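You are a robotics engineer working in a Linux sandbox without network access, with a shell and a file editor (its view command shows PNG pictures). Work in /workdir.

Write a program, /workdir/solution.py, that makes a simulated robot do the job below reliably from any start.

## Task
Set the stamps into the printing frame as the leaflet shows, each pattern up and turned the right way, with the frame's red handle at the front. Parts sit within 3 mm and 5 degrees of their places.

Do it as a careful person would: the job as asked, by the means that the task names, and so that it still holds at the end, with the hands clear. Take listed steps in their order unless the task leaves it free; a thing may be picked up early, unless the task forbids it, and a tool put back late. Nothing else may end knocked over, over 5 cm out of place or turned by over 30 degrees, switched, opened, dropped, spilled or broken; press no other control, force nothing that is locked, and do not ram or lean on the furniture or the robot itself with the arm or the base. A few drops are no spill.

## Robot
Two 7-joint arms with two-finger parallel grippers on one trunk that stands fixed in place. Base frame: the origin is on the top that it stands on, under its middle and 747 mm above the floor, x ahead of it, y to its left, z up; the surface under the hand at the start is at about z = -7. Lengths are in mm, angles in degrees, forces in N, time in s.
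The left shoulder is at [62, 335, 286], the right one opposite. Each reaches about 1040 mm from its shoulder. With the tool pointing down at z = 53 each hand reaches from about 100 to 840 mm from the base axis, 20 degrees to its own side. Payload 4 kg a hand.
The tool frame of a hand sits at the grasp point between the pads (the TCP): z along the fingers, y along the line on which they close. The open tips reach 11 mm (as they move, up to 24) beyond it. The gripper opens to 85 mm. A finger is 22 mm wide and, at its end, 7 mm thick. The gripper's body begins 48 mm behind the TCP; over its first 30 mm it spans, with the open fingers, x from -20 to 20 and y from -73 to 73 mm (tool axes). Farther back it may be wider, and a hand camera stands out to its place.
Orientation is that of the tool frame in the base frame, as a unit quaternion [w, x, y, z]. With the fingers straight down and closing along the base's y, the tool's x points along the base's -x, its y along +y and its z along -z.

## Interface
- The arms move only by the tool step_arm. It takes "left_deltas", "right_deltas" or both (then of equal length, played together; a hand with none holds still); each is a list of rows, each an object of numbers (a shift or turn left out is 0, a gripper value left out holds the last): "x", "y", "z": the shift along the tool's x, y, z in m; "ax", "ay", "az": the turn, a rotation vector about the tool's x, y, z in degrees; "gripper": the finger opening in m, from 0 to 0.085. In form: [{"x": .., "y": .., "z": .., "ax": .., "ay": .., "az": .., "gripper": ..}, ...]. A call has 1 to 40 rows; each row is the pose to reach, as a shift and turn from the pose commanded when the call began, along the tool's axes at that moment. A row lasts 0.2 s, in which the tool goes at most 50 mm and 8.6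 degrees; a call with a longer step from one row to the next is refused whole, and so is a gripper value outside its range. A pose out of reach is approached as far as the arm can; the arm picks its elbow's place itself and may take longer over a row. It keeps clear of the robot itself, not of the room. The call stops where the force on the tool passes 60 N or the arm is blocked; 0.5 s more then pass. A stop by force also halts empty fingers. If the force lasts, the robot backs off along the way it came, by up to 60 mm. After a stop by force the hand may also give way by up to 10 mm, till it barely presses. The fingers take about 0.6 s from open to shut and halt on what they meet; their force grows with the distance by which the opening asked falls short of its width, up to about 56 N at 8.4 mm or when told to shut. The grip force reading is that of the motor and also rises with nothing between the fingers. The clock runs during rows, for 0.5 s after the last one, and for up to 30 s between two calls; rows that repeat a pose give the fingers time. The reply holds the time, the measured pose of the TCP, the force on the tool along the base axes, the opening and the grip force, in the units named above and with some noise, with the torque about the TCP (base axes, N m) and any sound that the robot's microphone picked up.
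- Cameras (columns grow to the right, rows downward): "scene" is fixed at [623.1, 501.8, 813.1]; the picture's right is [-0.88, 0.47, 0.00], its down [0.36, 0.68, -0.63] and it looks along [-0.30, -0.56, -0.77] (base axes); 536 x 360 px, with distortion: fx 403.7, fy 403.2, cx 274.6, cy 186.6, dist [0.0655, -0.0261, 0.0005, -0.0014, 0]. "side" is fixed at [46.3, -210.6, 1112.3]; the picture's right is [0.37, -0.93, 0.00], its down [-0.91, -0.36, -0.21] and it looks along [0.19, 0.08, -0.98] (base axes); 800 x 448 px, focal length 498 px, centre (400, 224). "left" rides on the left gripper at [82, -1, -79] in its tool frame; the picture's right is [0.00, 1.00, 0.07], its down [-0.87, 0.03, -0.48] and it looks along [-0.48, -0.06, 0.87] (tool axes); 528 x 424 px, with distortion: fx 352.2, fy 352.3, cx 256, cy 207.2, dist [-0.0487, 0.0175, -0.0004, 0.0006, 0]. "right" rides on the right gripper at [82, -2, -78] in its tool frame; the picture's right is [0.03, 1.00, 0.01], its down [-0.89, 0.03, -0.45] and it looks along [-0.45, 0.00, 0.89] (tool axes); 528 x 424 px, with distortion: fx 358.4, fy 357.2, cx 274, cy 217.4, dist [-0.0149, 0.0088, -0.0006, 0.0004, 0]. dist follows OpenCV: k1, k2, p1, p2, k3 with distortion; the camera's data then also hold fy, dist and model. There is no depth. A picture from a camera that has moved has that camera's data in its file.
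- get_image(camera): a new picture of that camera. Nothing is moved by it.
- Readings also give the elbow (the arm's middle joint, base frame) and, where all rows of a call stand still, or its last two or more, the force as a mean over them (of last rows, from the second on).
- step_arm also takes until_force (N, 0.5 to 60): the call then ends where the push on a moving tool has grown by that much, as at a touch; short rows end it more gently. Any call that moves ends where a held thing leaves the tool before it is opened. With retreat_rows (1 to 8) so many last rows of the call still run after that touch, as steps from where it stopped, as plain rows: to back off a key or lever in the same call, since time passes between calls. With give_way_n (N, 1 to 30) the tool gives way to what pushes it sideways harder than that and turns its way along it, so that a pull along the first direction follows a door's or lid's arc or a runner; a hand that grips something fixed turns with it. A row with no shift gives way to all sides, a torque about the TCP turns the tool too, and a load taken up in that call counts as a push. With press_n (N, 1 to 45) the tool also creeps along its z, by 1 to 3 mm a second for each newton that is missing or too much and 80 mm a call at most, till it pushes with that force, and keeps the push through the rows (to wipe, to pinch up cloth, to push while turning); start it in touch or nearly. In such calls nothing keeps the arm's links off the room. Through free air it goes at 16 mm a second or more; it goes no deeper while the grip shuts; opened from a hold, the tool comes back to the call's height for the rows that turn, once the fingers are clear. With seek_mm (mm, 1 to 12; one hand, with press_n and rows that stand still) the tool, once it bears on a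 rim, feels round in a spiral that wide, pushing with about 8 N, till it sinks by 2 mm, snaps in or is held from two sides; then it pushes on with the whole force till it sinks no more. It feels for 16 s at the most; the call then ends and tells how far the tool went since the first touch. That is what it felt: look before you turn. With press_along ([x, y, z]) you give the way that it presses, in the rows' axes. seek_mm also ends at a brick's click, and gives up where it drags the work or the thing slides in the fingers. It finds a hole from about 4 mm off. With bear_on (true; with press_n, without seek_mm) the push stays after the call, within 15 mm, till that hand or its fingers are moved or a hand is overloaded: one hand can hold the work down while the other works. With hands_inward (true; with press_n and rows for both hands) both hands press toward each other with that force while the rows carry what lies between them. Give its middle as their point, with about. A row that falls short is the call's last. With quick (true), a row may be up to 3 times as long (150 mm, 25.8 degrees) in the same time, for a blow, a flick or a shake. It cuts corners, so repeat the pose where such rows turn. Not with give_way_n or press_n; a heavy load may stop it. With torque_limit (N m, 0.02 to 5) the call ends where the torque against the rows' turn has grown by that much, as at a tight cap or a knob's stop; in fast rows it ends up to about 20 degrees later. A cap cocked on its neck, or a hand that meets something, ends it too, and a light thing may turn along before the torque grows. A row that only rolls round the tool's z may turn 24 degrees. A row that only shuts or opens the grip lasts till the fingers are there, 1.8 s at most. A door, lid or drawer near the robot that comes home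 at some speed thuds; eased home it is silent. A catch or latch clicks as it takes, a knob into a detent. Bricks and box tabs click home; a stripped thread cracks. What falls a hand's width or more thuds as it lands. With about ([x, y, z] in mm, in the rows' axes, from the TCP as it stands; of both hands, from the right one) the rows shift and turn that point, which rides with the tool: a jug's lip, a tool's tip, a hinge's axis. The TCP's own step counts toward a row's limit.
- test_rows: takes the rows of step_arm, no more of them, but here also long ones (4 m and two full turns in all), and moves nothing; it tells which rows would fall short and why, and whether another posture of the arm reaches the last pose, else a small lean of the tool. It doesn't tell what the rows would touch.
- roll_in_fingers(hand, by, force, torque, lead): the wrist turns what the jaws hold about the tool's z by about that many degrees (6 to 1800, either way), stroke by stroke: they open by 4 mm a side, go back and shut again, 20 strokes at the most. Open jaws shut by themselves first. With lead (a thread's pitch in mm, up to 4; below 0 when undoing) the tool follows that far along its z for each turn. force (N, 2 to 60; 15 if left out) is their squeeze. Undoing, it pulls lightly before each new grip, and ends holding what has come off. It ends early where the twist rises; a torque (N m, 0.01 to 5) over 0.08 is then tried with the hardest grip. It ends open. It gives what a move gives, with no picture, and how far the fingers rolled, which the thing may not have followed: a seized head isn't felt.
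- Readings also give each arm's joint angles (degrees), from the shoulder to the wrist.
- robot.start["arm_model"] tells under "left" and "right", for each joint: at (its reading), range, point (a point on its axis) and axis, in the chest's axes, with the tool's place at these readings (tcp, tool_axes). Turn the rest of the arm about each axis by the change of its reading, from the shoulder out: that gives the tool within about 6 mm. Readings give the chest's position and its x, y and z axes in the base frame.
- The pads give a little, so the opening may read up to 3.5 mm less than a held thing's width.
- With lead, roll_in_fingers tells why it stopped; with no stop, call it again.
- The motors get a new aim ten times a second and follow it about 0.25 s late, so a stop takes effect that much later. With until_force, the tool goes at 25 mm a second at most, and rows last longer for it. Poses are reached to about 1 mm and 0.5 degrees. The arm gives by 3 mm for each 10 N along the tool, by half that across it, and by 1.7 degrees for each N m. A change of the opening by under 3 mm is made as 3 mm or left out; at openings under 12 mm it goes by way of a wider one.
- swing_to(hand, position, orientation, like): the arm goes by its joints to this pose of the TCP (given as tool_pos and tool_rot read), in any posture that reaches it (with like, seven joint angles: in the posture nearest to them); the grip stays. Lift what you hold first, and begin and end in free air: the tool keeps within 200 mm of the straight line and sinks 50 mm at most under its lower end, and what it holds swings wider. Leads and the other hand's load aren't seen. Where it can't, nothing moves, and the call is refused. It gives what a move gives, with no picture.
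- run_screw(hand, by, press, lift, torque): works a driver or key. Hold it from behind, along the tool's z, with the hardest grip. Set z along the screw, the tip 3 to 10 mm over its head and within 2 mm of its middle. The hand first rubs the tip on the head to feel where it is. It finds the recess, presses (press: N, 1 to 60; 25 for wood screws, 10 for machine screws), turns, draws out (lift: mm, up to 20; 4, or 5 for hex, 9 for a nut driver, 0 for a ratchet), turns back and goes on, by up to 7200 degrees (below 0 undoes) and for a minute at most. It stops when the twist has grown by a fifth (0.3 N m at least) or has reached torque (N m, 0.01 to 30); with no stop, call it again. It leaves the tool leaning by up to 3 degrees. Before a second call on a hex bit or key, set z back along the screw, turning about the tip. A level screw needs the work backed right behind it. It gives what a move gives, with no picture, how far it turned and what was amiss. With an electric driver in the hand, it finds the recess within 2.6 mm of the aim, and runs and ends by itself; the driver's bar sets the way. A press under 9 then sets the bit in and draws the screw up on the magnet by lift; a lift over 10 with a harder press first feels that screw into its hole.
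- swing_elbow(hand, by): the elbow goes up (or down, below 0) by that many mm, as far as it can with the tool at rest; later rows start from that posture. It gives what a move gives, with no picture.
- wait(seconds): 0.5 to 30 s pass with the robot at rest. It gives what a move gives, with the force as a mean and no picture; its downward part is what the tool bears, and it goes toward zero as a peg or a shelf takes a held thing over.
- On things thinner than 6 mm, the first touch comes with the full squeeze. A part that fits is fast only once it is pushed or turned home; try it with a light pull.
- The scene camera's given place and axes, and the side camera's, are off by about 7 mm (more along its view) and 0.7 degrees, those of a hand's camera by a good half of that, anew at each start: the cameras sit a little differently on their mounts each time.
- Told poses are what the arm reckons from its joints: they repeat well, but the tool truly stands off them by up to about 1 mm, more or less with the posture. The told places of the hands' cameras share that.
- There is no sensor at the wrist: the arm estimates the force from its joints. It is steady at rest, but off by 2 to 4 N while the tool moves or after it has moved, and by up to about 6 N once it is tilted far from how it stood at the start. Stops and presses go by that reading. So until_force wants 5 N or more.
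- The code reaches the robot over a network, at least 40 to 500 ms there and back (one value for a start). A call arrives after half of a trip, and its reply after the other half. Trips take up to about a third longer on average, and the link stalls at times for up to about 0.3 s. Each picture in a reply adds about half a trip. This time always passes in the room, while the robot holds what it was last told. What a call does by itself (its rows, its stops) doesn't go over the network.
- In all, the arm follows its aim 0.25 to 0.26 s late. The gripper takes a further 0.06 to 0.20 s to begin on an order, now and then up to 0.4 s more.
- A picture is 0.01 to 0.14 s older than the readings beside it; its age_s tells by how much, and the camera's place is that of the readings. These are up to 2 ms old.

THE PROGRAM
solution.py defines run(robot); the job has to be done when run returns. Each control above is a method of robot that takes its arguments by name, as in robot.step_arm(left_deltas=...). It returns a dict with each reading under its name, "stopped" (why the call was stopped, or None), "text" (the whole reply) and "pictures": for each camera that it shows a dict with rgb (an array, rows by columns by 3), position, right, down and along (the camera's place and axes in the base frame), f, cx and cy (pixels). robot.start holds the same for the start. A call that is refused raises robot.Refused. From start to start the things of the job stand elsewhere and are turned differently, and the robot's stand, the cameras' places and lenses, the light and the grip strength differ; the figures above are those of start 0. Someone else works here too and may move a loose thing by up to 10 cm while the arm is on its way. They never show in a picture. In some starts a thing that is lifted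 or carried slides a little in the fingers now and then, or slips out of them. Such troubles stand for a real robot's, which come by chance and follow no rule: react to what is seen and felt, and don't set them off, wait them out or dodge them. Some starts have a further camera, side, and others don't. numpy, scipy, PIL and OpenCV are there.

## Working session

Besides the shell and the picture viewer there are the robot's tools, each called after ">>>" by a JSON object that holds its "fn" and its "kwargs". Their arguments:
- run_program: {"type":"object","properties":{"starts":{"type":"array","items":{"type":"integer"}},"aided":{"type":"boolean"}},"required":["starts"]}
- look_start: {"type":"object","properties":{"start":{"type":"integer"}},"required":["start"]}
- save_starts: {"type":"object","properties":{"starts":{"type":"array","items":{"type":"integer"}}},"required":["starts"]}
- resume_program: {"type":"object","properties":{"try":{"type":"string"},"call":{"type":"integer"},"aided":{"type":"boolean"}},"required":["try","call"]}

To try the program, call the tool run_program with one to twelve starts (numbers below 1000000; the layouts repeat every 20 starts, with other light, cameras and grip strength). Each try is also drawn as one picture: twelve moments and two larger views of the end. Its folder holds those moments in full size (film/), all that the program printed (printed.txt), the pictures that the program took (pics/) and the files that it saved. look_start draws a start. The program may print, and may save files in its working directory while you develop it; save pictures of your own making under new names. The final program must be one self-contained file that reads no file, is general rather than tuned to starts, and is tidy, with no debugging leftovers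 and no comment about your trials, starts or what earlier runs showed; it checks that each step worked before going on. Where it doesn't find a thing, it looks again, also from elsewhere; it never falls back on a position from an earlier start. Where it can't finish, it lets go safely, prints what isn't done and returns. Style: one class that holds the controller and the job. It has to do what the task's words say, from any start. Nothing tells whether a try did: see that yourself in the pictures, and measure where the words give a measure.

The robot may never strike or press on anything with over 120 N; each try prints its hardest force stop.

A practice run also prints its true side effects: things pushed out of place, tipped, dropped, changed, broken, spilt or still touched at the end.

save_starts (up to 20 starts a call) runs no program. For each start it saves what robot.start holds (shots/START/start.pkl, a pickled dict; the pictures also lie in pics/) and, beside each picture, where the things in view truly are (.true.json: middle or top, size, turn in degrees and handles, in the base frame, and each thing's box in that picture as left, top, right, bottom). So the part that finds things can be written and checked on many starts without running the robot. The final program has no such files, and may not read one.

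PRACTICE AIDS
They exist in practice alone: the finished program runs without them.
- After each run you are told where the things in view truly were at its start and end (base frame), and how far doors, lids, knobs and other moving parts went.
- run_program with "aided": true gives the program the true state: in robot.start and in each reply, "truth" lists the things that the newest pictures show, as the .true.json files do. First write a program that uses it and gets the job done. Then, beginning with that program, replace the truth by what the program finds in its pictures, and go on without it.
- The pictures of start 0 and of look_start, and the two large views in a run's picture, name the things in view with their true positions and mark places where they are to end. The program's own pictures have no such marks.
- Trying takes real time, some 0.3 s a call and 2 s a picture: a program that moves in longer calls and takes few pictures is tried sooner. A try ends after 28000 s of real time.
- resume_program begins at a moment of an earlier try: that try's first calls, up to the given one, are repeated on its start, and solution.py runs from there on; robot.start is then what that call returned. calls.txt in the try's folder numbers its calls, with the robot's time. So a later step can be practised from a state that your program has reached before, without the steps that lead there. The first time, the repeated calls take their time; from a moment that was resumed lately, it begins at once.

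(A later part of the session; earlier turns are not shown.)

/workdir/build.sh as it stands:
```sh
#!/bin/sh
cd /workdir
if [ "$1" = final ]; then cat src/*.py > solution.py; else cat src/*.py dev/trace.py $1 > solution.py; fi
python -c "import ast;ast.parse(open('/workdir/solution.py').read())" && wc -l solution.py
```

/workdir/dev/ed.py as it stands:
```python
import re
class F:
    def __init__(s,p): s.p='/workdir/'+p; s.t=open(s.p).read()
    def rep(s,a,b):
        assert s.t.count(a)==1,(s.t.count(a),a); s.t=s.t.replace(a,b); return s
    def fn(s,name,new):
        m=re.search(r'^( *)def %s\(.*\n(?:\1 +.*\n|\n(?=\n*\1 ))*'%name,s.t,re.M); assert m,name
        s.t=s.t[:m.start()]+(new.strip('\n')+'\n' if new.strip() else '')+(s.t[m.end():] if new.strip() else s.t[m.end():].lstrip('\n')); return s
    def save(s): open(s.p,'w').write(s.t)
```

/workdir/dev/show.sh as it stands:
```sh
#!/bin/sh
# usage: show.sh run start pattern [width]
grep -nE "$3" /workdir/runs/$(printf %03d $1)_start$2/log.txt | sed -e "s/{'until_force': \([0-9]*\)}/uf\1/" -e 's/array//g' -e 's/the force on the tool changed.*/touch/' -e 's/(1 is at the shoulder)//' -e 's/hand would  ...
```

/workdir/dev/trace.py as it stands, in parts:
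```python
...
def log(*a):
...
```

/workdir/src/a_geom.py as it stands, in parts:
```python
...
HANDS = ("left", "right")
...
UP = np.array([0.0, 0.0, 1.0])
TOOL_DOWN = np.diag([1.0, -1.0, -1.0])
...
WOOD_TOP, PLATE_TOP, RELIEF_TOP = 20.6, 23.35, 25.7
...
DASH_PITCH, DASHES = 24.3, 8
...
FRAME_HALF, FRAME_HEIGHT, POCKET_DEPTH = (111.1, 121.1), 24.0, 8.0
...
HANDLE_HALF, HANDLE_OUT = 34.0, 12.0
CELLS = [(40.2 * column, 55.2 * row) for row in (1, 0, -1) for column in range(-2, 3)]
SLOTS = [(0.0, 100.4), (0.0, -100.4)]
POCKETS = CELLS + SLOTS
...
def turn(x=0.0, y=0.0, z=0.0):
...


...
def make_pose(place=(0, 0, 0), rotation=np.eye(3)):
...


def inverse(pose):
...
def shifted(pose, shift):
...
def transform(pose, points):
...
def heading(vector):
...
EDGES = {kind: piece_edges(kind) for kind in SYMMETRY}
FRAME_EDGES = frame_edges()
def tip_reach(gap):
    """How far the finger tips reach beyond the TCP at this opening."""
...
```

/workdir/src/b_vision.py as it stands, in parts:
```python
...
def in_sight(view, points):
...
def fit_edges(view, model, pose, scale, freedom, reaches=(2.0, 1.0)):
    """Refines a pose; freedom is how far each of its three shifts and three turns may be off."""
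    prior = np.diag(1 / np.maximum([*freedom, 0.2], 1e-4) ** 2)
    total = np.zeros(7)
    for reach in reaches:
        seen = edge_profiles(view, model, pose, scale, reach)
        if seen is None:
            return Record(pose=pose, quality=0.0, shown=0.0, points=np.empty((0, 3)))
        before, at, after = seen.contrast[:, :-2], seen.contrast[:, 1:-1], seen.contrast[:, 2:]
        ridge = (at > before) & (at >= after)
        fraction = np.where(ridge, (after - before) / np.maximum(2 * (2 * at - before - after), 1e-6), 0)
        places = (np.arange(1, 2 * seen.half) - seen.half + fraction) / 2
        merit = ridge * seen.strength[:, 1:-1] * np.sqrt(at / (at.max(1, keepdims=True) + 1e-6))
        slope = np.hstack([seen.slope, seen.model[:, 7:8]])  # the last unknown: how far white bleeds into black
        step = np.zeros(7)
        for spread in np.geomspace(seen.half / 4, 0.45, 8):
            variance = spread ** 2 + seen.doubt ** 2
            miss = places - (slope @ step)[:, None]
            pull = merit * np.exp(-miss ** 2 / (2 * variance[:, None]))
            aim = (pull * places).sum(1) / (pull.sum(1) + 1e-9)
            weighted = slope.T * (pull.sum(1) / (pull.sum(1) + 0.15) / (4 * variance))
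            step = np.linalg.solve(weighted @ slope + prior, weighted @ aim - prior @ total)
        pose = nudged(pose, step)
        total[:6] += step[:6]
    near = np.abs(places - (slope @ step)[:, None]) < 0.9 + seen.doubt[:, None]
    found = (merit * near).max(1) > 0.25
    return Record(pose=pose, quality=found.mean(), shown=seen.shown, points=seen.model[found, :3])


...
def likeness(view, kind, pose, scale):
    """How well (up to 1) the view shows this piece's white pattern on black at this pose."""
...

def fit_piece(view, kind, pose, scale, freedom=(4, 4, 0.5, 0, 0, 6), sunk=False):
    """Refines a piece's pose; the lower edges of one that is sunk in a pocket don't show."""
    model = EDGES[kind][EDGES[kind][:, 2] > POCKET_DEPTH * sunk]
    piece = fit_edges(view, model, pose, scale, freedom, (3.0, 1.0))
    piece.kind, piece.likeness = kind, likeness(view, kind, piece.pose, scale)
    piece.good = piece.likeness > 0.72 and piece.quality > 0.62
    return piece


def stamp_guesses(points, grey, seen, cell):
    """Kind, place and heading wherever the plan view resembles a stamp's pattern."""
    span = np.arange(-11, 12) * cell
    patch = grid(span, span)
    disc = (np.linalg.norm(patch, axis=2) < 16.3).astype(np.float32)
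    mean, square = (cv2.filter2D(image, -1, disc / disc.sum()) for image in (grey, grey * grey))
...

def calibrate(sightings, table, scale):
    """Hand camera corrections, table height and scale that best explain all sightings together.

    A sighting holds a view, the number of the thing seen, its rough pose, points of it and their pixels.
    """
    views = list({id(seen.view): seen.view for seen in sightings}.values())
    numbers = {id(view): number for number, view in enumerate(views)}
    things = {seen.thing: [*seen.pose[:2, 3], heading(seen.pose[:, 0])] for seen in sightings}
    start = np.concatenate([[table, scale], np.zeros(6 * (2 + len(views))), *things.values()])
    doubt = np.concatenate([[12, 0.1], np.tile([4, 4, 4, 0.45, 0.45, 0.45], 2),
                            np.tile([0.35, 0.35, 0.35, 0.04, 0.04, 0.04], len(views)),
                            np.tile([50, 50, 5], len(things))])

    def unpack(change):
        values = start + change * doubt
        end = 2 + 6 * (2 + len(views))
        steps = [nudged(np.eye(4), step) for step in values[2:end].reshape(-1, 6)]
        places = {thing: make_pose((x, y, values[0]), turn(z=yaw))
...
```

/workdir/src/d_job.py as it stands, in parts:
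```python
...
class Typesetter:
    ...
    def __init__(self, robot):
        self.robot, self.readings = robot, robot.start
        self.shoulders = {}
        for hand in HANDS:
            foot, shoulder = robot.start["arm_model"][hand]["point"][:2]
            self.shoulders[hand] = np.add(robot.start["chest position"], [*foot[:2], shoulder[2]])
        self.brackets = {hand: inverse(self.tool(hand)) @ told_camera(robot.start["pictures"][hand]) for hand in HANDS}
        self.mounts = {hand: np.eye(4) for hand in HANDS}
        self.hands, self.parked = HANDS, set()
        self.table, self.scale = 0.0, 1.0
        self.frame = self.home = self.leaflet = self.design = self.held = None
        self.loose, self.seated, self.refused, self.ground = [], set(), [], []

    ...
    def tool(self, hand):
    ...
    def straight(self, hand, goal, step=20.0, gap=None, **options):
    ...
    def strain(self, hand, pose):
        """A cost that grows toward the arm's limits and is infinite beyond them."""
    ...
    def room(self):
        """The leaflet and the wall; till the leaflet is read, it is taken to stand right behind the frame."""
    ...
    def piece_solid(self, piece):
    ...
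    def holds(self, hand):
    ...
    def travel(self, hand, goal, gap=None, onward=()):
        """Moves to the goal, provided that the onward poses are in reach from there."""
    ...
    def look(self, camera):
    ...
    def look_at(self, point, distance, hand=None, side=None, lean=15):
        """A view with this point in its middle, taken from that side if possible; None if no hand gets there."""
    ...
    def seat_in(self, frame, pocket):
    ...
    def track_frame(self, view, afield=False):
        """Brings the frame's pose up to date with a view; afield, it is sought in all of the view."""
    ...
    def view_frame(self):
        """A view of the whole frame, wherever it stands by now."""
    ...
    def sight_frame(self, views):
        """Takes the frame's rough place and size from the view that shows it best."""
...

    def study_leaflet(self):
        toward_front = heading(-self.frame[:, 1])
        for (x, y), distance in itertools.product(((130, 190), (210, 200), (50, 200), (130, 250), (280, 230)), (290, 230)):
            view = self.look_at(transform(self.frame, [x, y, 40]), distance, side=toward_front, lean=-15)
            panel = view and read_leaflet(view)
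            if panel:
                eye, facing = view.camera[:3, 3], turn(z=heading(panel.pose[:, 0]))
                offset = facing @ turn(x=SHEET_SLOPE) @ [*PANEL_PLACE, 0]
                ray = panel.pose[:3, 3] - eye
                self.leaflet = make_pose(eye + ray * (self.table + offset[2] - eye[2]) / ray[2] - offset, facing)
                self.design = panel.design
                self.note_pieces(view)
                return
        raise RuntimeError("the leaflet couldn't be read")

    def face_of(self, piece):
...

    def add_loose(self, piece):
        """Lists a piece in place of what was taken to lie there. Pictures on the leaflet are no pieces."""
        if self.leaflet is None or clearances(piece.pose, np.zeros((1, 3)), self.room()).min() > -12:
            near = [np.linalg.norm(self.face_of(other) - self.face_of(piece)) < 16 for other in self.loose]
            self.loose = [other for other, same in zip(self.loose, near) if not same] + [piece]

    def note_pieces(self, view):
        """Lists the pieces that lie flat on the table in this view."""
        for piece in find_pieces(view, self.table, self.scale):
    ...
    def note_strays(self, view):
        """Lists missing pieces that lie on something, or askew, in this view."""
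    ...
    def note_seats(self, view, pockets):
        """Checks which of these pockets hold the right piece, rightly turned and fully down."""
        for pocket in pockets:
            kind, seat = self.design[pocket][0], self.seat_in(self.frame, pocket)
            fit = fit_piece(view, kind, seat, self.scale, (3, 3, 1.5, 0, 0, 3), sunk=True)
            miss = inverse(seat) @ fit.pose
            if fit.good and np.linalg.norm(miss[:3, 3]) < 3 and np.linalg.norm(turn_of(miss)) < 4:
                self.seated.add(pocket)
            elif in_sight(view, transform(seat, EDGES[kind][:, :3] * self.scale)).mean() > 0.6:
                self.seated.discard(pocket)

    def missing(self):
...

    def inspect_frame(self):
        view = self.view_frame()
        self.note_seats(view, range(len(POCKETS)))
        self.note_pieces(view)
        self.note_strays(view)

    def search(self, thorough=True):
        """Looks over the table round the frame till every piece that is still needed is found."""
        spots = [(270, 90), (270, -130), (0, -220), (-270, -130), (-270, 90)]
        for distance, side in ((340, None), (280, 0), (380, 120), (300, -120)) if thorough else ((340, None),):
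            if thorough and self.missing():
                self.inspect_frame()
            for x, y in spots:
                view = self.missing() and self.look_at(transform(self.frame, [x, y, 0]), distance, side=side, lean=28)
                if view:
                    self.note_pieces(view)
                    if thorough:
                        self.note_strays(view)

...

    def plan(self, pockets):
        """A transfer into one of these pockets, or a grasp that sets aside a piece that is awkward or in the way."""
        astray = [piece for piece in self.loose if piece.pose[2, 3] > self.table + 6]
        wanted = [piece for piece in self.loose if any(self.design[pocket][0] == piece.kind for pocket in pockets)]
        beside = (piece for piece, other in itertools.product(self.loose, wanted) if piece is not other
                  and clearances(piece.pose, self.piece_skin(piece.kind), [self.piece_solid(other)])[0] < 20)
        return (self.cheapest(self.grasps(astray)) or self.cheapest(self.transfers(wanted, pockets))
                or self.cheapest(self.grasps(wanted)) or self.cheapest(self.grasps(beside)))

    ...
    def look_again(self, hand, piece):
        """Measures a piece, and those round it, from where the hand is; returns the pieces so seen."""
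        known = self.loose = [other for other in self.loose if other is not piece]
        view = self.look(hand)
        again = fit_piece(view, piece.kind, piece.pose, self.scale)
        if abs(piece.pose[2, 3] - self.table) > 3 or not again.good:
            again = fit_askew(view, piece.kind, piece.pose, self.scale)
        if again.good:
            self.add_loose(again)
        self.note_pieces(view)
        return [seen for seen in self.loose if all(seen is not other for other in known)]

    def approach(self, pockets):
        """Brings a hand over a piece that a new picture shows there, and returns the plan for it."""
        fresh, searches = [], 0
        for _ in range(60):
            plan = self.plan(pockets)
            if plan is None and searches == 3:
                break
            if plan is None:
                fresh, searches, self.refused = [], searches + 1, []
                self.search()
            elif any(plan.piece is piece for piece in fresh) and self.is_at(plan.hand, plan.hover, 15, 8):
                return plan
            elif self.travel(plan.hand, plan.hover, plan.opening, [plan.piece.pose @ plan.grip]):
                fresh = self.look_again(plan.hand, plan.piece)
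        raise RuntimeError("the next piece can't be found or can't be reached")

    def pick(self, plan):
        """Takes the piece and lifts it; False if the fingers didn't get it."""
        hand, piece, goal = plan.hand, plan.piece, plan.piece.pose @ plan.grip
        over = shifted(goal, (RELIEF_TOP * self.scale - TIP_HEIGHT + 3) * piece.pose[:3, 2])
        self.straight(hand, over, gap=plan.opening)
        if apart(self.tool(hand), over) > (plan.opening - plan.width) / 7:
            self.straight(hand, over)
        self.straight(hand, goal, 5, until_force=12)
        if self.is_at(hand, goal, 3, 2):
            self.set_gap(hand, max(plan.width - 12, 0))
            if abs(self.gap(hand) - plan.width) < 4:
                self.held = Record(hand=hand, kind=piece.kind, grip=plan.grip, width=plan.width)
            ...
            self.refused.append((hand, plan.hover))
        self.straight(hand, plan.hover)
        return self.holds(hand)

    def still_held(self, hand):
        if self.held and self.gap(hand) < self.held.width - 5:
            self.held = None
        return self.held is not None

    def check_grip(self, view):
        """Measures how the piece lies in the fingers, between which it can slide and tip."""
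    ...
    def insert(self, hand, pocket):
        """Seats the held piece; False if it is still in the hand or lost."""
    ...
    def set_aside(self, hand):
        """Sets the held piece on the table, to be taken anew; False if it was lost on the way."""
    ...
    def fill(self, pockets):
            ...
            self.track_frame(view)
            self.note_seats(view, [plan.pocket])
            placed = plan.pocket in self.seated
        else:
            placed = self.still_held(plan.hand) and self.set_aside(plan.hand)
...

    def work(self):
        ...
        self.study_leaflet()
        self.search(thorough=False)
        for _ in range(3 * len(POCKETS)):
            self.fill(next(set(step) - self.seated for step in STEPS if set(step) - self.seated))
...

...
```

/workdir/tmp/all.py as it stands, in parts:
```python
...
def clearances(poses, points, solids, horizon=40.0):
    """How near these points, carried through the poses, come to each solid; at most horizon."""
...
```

```bash
cd /workdir; for s in 3 2 7 18; do echo "== $s"; dev/show.sh 12 $s 'SLID|calib|MEASURE|DROP|PICKFAIL' 170; done; n=$(grep -n DROPPED runs/012_start7/log.txt | cut -d: -f1); dev/show.sh 12 7 . 260 | sed -n "$((n-8)),$((n+9))p" | grep -v final; dev/show.sh 12 7 'final|empty' 60 | tail -34 | cut -d: -f2 | tr '\n' ';'
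```

```text
== 3
32: calib error 0.05
41: calib error 0.06
42:MEASURE ['left', 'right'] -7.33 0.9205 (259.1 -71.6 14.8 | -84.2 t0) ['[0.9 -2.5 5.2 0.1 0.1 0.2]', '[1.7 2.5 -0.2 -0.1 0.2 -0.2]']
128: SLID q 0.93 l 0.94 [0.1 -0.3 -4.6 0.0 0.1 -0.0]
== 2
15: calib error 0.04
20: calib error 0.04
21:MEASURE ['right'] -10.23 1.0501 (505.1 -18.3 15.0 | -1.8 t0) ['[-0.0 0.0 0.0 0.0 -0.0 -0.0]', '[2.6 -2.8 2.1 0.1 0.5 -0.1]']
== 7
30: calib error 0.07
39: calib error 0.08
40:MEASURE ['left', 'right'] -8.55 1.0359 (309.4 -6.3 16.3 | -88.3 t0) ['[-5.7 -4.2 0.1 0.3 -0.2 0.1]', '[-3.3 -3.2 -0.8 0.2 0.3 -0.5]']
244: SLID q 0.88 l 0.90 [-0.4 -0.1 -8.4 0.1 0.6 0.0]
465:DROPPED strip (413.4 -3.8 83.8 | 91.9 t0)
== 18
40: calib error 0.04
49: calib error 0.04
50:MEASURE ['left', 'right'] -0.30 1.0592 (337.1 -57.7 25.1 | -87.5 t0) ['[3.0 -1.1 -6.2 -0.0 -0.0 -0.1]', '[3.2 -0.5 1.2 0.2 0.3 -0.2]']
101: SLID q 1.00 l 0.81 [0.5 0.0 -4.5 -0.0 0.2 0.0]
166:PICKFAIL diamond
181: SLID q 0.89 l 0.81 [-0.5 -0.0 -4.0 -0.0 -0.0 -0.0]
390: SLID q 1.00 l 0.88 [-0.1 -0.3 -5.2 0.1 0.0 0.0]
460: SLID q 0.96 l 0.87 [-0.7 -0.0 -4.0 -0.0 -0.0 -0.0]
457: look 62 right #351
458: plan strip (375.2 251.1 -9.1 | 115.8 t0) right pocket 15 cost -14 spare 16 (0.0 0.0 34.3 | 0.0 t0) 0.1s
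459: play #352 t=529 r 2 (375.2 251.1 44.8 | 115.8 t0) e [0.2 0.3 1.2 0.2 -0.1 0.4] F [0.9, -0.4, -0.5] gap 32.5 j7 39.3 
460: play #353 t=530 r 5 (375.2 251.1 25.2 | 115.8 t0) e [0.1 0.3 -0.4 0.0 -0.2 -0.1] F [0.2, -0.3, -1.4] gap 32.5 j7 38.5 uf12 
461: play #354 t=532 r 2 (375.3 251.4 24.8 | 115.7 t0) e [0.3 0.0 0.2 0.0 0.0 0.0] F [0.0, -0.5, -1.6] gap 16.8 j7 38.5 
462: play #355 t=533 r 3 (375.2 251.1 82.7 | 115.8 t0) e [0.3 0.6 0.4 -0.2 0.4 -0.3] F [0.8, 0.4, -1.2] gap 4.9 j7 40.2 stopped in row 3 (right hand): the held thing left the tool; the commanded pose is now the measured one 
463:pick strip
464: play #357 t=536 r 11 (413.4 -3.1 82.7 | 91.9 t0) e [0.0 -0.7 1.1 -0.0 -0.3 0.1] F [0.7, 0.8, -0.7] gap 4.5 j7 26.5 
465:DROPPED strip (413.4 -3.8 83.8 | 91.9 t0)
466:INSERTFAIL 15 held False
467:SEARCH {}
468:searched {} 1
469: plan strip (385.9 229.2 -8.6 | 115.8 t0) right pocket 15 cost 11 spare 16 (0.0 0.0 34.3 | 0.0 t0) 0.0s
470: play #359 t=538 r 6 (385.9 229.2 82.7 | 115.8 t0) e [-0.4 1.0 -1.6 -0.2 0.5 0.0] F [-0.3, -0.3, -1.2] gap 32.5 j7 40.7 
471: look 63 right #360
472: plan strip (378.8 238.4 -9.2 | 117.9 t0) right pocket 15 cost -13 spare 16 (0.0 0.0 34.3 | 0.0 t0) 0.0s
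473: play #361 t=540 r 2 (378.8 238.4 44.7 | 117.9 t0) e [-0.2 0.5 0.9 0.3 -0.2 0.2] F [-0.8, -1.4, -1.6] gap 32.5 j7 41.1 
474: play #362 t=542 r 5 (378.8 238.4 25.1 | 117.9 t0) e [1.2 -0.9 -0.5 -0.1 -0.2 -0.3] F [1.0, -0.4, -0.7] gap 32.5 j7 40.5 uf12 
final 0 q 0.85 l 0.99 [-0.4 -0.5 -0.0 0.0 -0.0 -0.0];final 1 q 0.74 l 0.99 [-0.4 -0.5 -0.0 0.0 -0.0 0.4];final 2 q 0.90 l 0.98 [0.6 0.1 0.6 0.0 -0.0 0.0];final 3 q 0.82 l 0.98 [0.5 0.6 0.3 -0.0 0.0 -0.3];final 4 q 0.99 l 0.97 [0.7 0.6 0.5 -0.0 0.0 0.0];final 5 q 0.78 l 0.99 [0.6 0.5 -0.4 0.0 0.0 0.1];final 6 q 0.78 l 0.99 [1.0 0.5 -1.0 0.0 -0.0 -0.1];final 7 q 0.74 l 0.99 [0.6 0.5 -0.5 0.0 -0.0 -0.1];final 8 q 0.88 l 0.99 [0.6 0.4 0.1 0.0 -0.0 -0.3];final 9 q 0.75 l 0.97 [0.2 0.3 0.2 0.0 -0.0 0.1];final 10 q 0.85 l 0.99 [0.6 -0.7 0.4 -0.0 -0.0 0.1];final 11 q 0.77 l 0.99 [0.5 0.3 0.4 -0.0 -0.0 -0.2];final 12 q 0.77 l 0.99 [-0.5 -0.5 0.2 -0.0 -0.0 -0.4];final 13 q 0.84 l 0.98 [0.6 0.7 0.3 -0.0 -0.0 0.2];final 14 q 1.00 l 0.98 [0.4 0.2 0.3 -0.0 -0.0 -0.4];final 15 q 0.99 l 0.97 [-0.5 -0.3 -0.3 0.0 0.0 -0.0];final 16 q 0.99 l 0.96 [-0.4 0.1 -0.3 0.0 0.0 0.2];
```

View /workdir/runs/012_start7/film.png

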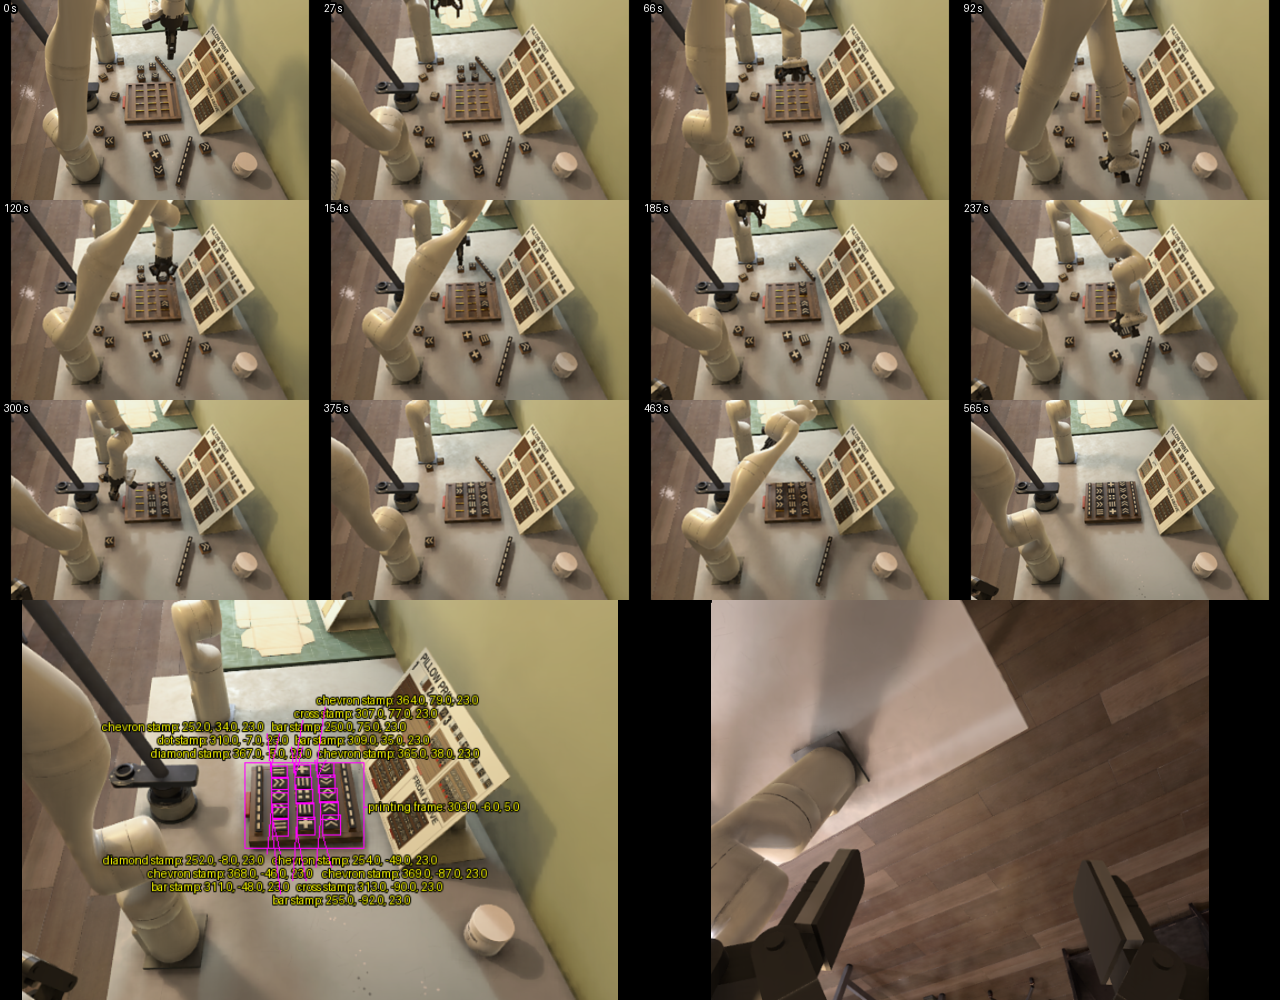

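```bash
cd /workdir/dev && python - <<'E'
from ed import F
f=F('src/b_vision.py')
f.fn('fit_piece','''
def fit_piece(view, kind, pose, scale, freedom=(4, 4, 0.5, 0, 0, 6), sunk=False):
    """Refines a piece's pose; the lower edges of one that is sunk in a pocket don't show."""
    model = EDGES[kind][EDGES[kind][:, 2] > POCKET_DEPTH * sunk]
    piece = fit_edges(view, model, pose, scale, freedom, (3.0, 1.0))
    if kind == "strip":
        # A strip fits nearly as well one dash farther along; only its ends tell.
        rivals = [fit_edges(view, model, piece.pose @ make_pose((step * scale, 0, 0)), scale, freedom)
                  for step in (-DASH_PITCH, DASH_PITCH)]
        piece = max([piece] + rivals, key=lambda fit: fit.lead + 12 * (fit is piece))
    piece.kind, piece.likeness = kind, likeness(view, kind, piece.pose, scale)
    piece.good = piece.likeness > 0.72 and piece.quality > 0.62
    return piece
''')
f.rep("return Record(pose=pose, quality=0.0, shown=0.0, points","return Record(pose=pose, quality=0.0, lead=0, shown=0.0, points")
f.rep("    return Record(pose=pose, quality=found.mean(), shown=seen.shown, points=seen.model[found, :3])",
"""    return Record(pose=pose, quality=found.mean(), lead=found.sum() - (~found).sum(), shown=seen.shown,
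                  points=seen.model[found, :3])""")
f.rep("def calibrate(sightings, table, scale):","def calibrate(sightings, scale, table, table_doubt):")
f.rep("[[12, 0.1], np.tile","[[table_doubt, 0.1], np.tile")
f.save()
f=F('src/d_job.py')
f.fn('measure','''
    def circle_frame(self, hand):
        """Views of the frame from four sides; none if the arm stands beside the leaflet, next to the wall."""
        if transform(inverse(self.frame), self.shoulders[hand])[1] > FRAME_HALF[1]:
            return []
        middle = self.frame[:3, 3]
        away, sign = heading(middle - self.shoulders[hand]), np.copysign(1, self.roll(hand, self.tool(hand)))
        views = (self.look_at(middle, distance, hand, away + sign * roll, lean)
                 for roll, distance, lean in ((130, 340, 0), (45, 200, 15), (-45, 340, 15), (-130, 200, 0)))
        return list(filter(None, views))

    def feel_frame(self, hand):
        """Sets the finger tips on the frame's two middle rails; returns how much higher they are than was thought."""
        gap = ROW_PITCH * self.scale - 7.5
        goals = [self.frame @ make_pose(tip_reach(gap) * UP, turn(z=yaw) @ TOOL_DOWN) for yaw in (0, 180)]
        for goal in sorted(goals, key=lambda goal: self.strain(hand, goal) - goal[:, 0] @ self.tool(hand)[:, 0]):
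            if self.travel(hand, shifted(goal, 30 * UP), gap, [goal]):
                self.straight(hand, shifted(goal, -9 * UP), 2.5, until_force=10)
                error = self.tool(hand)[2, 3] - goal[2, 3]
                self.straight(hand, shifted(goal, 60 * UP))
                if abs(error) < 7:
                    return error
        return 0.0

    def adopt(self, calibration, views):
        self.table, self.scale, self.mounts = calibration.table, calibration.scale, calibration.mounts
        self.frame = self.home = shifted(calibration.places["frame"], FRAME_HEIGHT * self.scale * UP)
        for view in views:
            view.camera = view.told @ self.mounts[view.hand]

    def measure(self):
        """Finds the things' size, the table's height and how the hand cameras sit; False if the views disagree."""
        views = [view for hand in HANDS for view in self.circle_frame(hand)]
        self.sight_frame(views[-2:])
        for height_doubt in (8, 2):
            sightings = self.sightings(views, height_doubt)
            counts = Counter(seen.view.hand for seen in sightings if seen.thing == "frame")
            self.hands = [hand for hand in HANDS if counts[hand] > 2]
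            if not self.hands:
                return False
            calibration = calibrate(sightings, self.scale, self.table, 12)
            self.adopt(calibration, views)
        if calibration.error > 0.3:
            return False
        self.adopt(calibrate(sightings, self.scale, self.table + self.feel_frame(self.hands[-1]), 0.2), views)
        for view in views:
            self.note_pieces(view)
        return True
''')
f.fn('add_loose','''
    def add_loose(self, piece):
        """Lists a piece in place of what was taken to lie there. Pictures on the leaflet are no pieces."""
        middle = RELIEF_TOP / 2 * UP[None]
        if self.leaflet is None or clearances(piece.pose, middle, self.room()).min() > -12:
            distances = clearances(piece.pose, middle, [self.piece_solid(other) for other in self.loose])
            self.loose = [other for other, distance in zip(self.loose, distances) if distance > 2] + [piece]
''')
f.fn('search','''
    def sweep(self, distance, side=None):
        """Views of the table round the frame, for as long as a piece is missing."""
        spots = transform(self.frame, [(270, 90, 0), (270, -130, 0), (0, -220, 0), (-270, -130, 0), (-270, 90, 0)])
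        for spot in spots if self.lost_at is None else [self.lost_at, self.frame[:3, 3], *spots]:
            view = self.missing() and self.look_at(spot, distance, side=side, lean=28)
            if view:
                yield view

    def search(self):
        """Looks from more and more sides till every piece that is still needed is found."""
        for distance, side in ((300, None), (280, 0), (380, 120), (300, -120)):
            for view in self.sweep(distance, side):
                self.note_all(view)
''')
f.fn('inspect_frame','''
    def note_all(self, view):
        if in_sight(view, transform(self.frame, FRAME_EDGES[:, :3] * self.scale)).mean() > 0.7:
            if self.track_frame(view, afield=True):
                self.note_seats(view, range(len(POCKETS)))
        self.note_pieces(view)
        self.note_strays(view)
''')
f.rep("                self.inspect_frame()\n","                self.note_all(self.view_frame())\n")
f.rep("        self.search(thorough=False)\n","        for view in self.sweep(340):\n            self.note_pieces(view)\n")
f.rep("self.design = self.held = None","self.design = self.held = self.lost_at = None")
f.rep('''        if again.good:
            self.add_loose(again)
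''','''        if again.good:
            self.add_loose(again)
        else:
            self.lost_at = self.face_of(piece)
''')
f.rep('''                fresh, searches, self.refused = [], searches + 1, []
''','''                searches, self.refused = searches + 1, []
                self.loose = [piece for piece in self.loose if not self.suits(piece, pockets)]
''')
f.rep("wanted = [piece for piece in self.loose if any(self.design[pocket][0] == piece.kind for pocket in pockets)]","wanted = [piece for piece in self.loose if self.suits(piece, pockets)]")
f.rep('''    def plan(self, pockets):''','''    def suits(self, piece, pockets):
        return any(self.design[pocket][0] == piece.kind for pocket in pockets)

    def plan(self, pockets):''')
f.rep("        return self.holds(hand)\n","        return self.still_held(hand)\n")
f.fn('still_held','''
    def still_held(self, hand):
        if self.holds(hand) and self.gap(hand) < self.held.width - 5:
            self.held, self.lost_at = None, np.array([*self.tool(hand)[:2, 3], self.frame[2, 3]])
        return self.holds(hand)
''')
f.fn('fill','''
    def deliver(self, plan):
        """Takes the held piece to its pocket, or else to a free place; False if it isn't known where it ended."""
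        if plan.pocket is None or not self.insert(plan.hand, plan.pocket):
            return self.still_held(plan.hand) and self.set_aside(plan.hand)
        view = self.look(plan.hand)
        self.seated.add(plan.pocket)
        self.track_frame(view)
        self.note_seats(view, [plan.pocket])
        return plan.pocket in self.seated

    def fill(self, pockets):
        """One attempt to get a piece into one of these pockets."""
        plan = self.approach(pockets)
        if self.pick(plan) and not (self.still_held(plan.hand) and self.deliver(plan)):
            self.search()
''')
f.rep("        self.straight(hand, plan.hover)\n        return self.still_held(hand)\n","        self.straight(hand, plan.hover)\n        return self.holds(hand)\n")
f.rep("""        self.note_seats(view, [plan.pocket])
        return plan""","""        self.note_seats(view, [plan.pocket])
        self.lost_at = self.seat_in(self.frame, plan.pocket)[:3, 3]
        return plan""").rep("""        self.lost_at = self.seat_in(self.frame, plan.pocket)[:3, 3]
""","""        if plan.pocket not in self.seated:
            self.lost_at = self.seat_in(self.frame, plan.pocket)[:3, 3]
""")
f.save()
F('src/a_geom.py').rep("CELLS = [(40.2 * column, 55.2 * row)","COLUMN_PITCH, ROW_PITCH = 40.2, 55.2\nCELLS = [(COLUMN_PITCH * column, ROW_PITCH * row)").save()
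F('dev/trace.py').rep("    def study_leaflet(self):","""    def feel_frame(self, hand):
        r = super().feel_frame(hand); log('felt %.2f' % r); return r
    def study_leaflet(self):""").save()
E
cd .. && ./build.sh
```

```text
1575 solution.py
```

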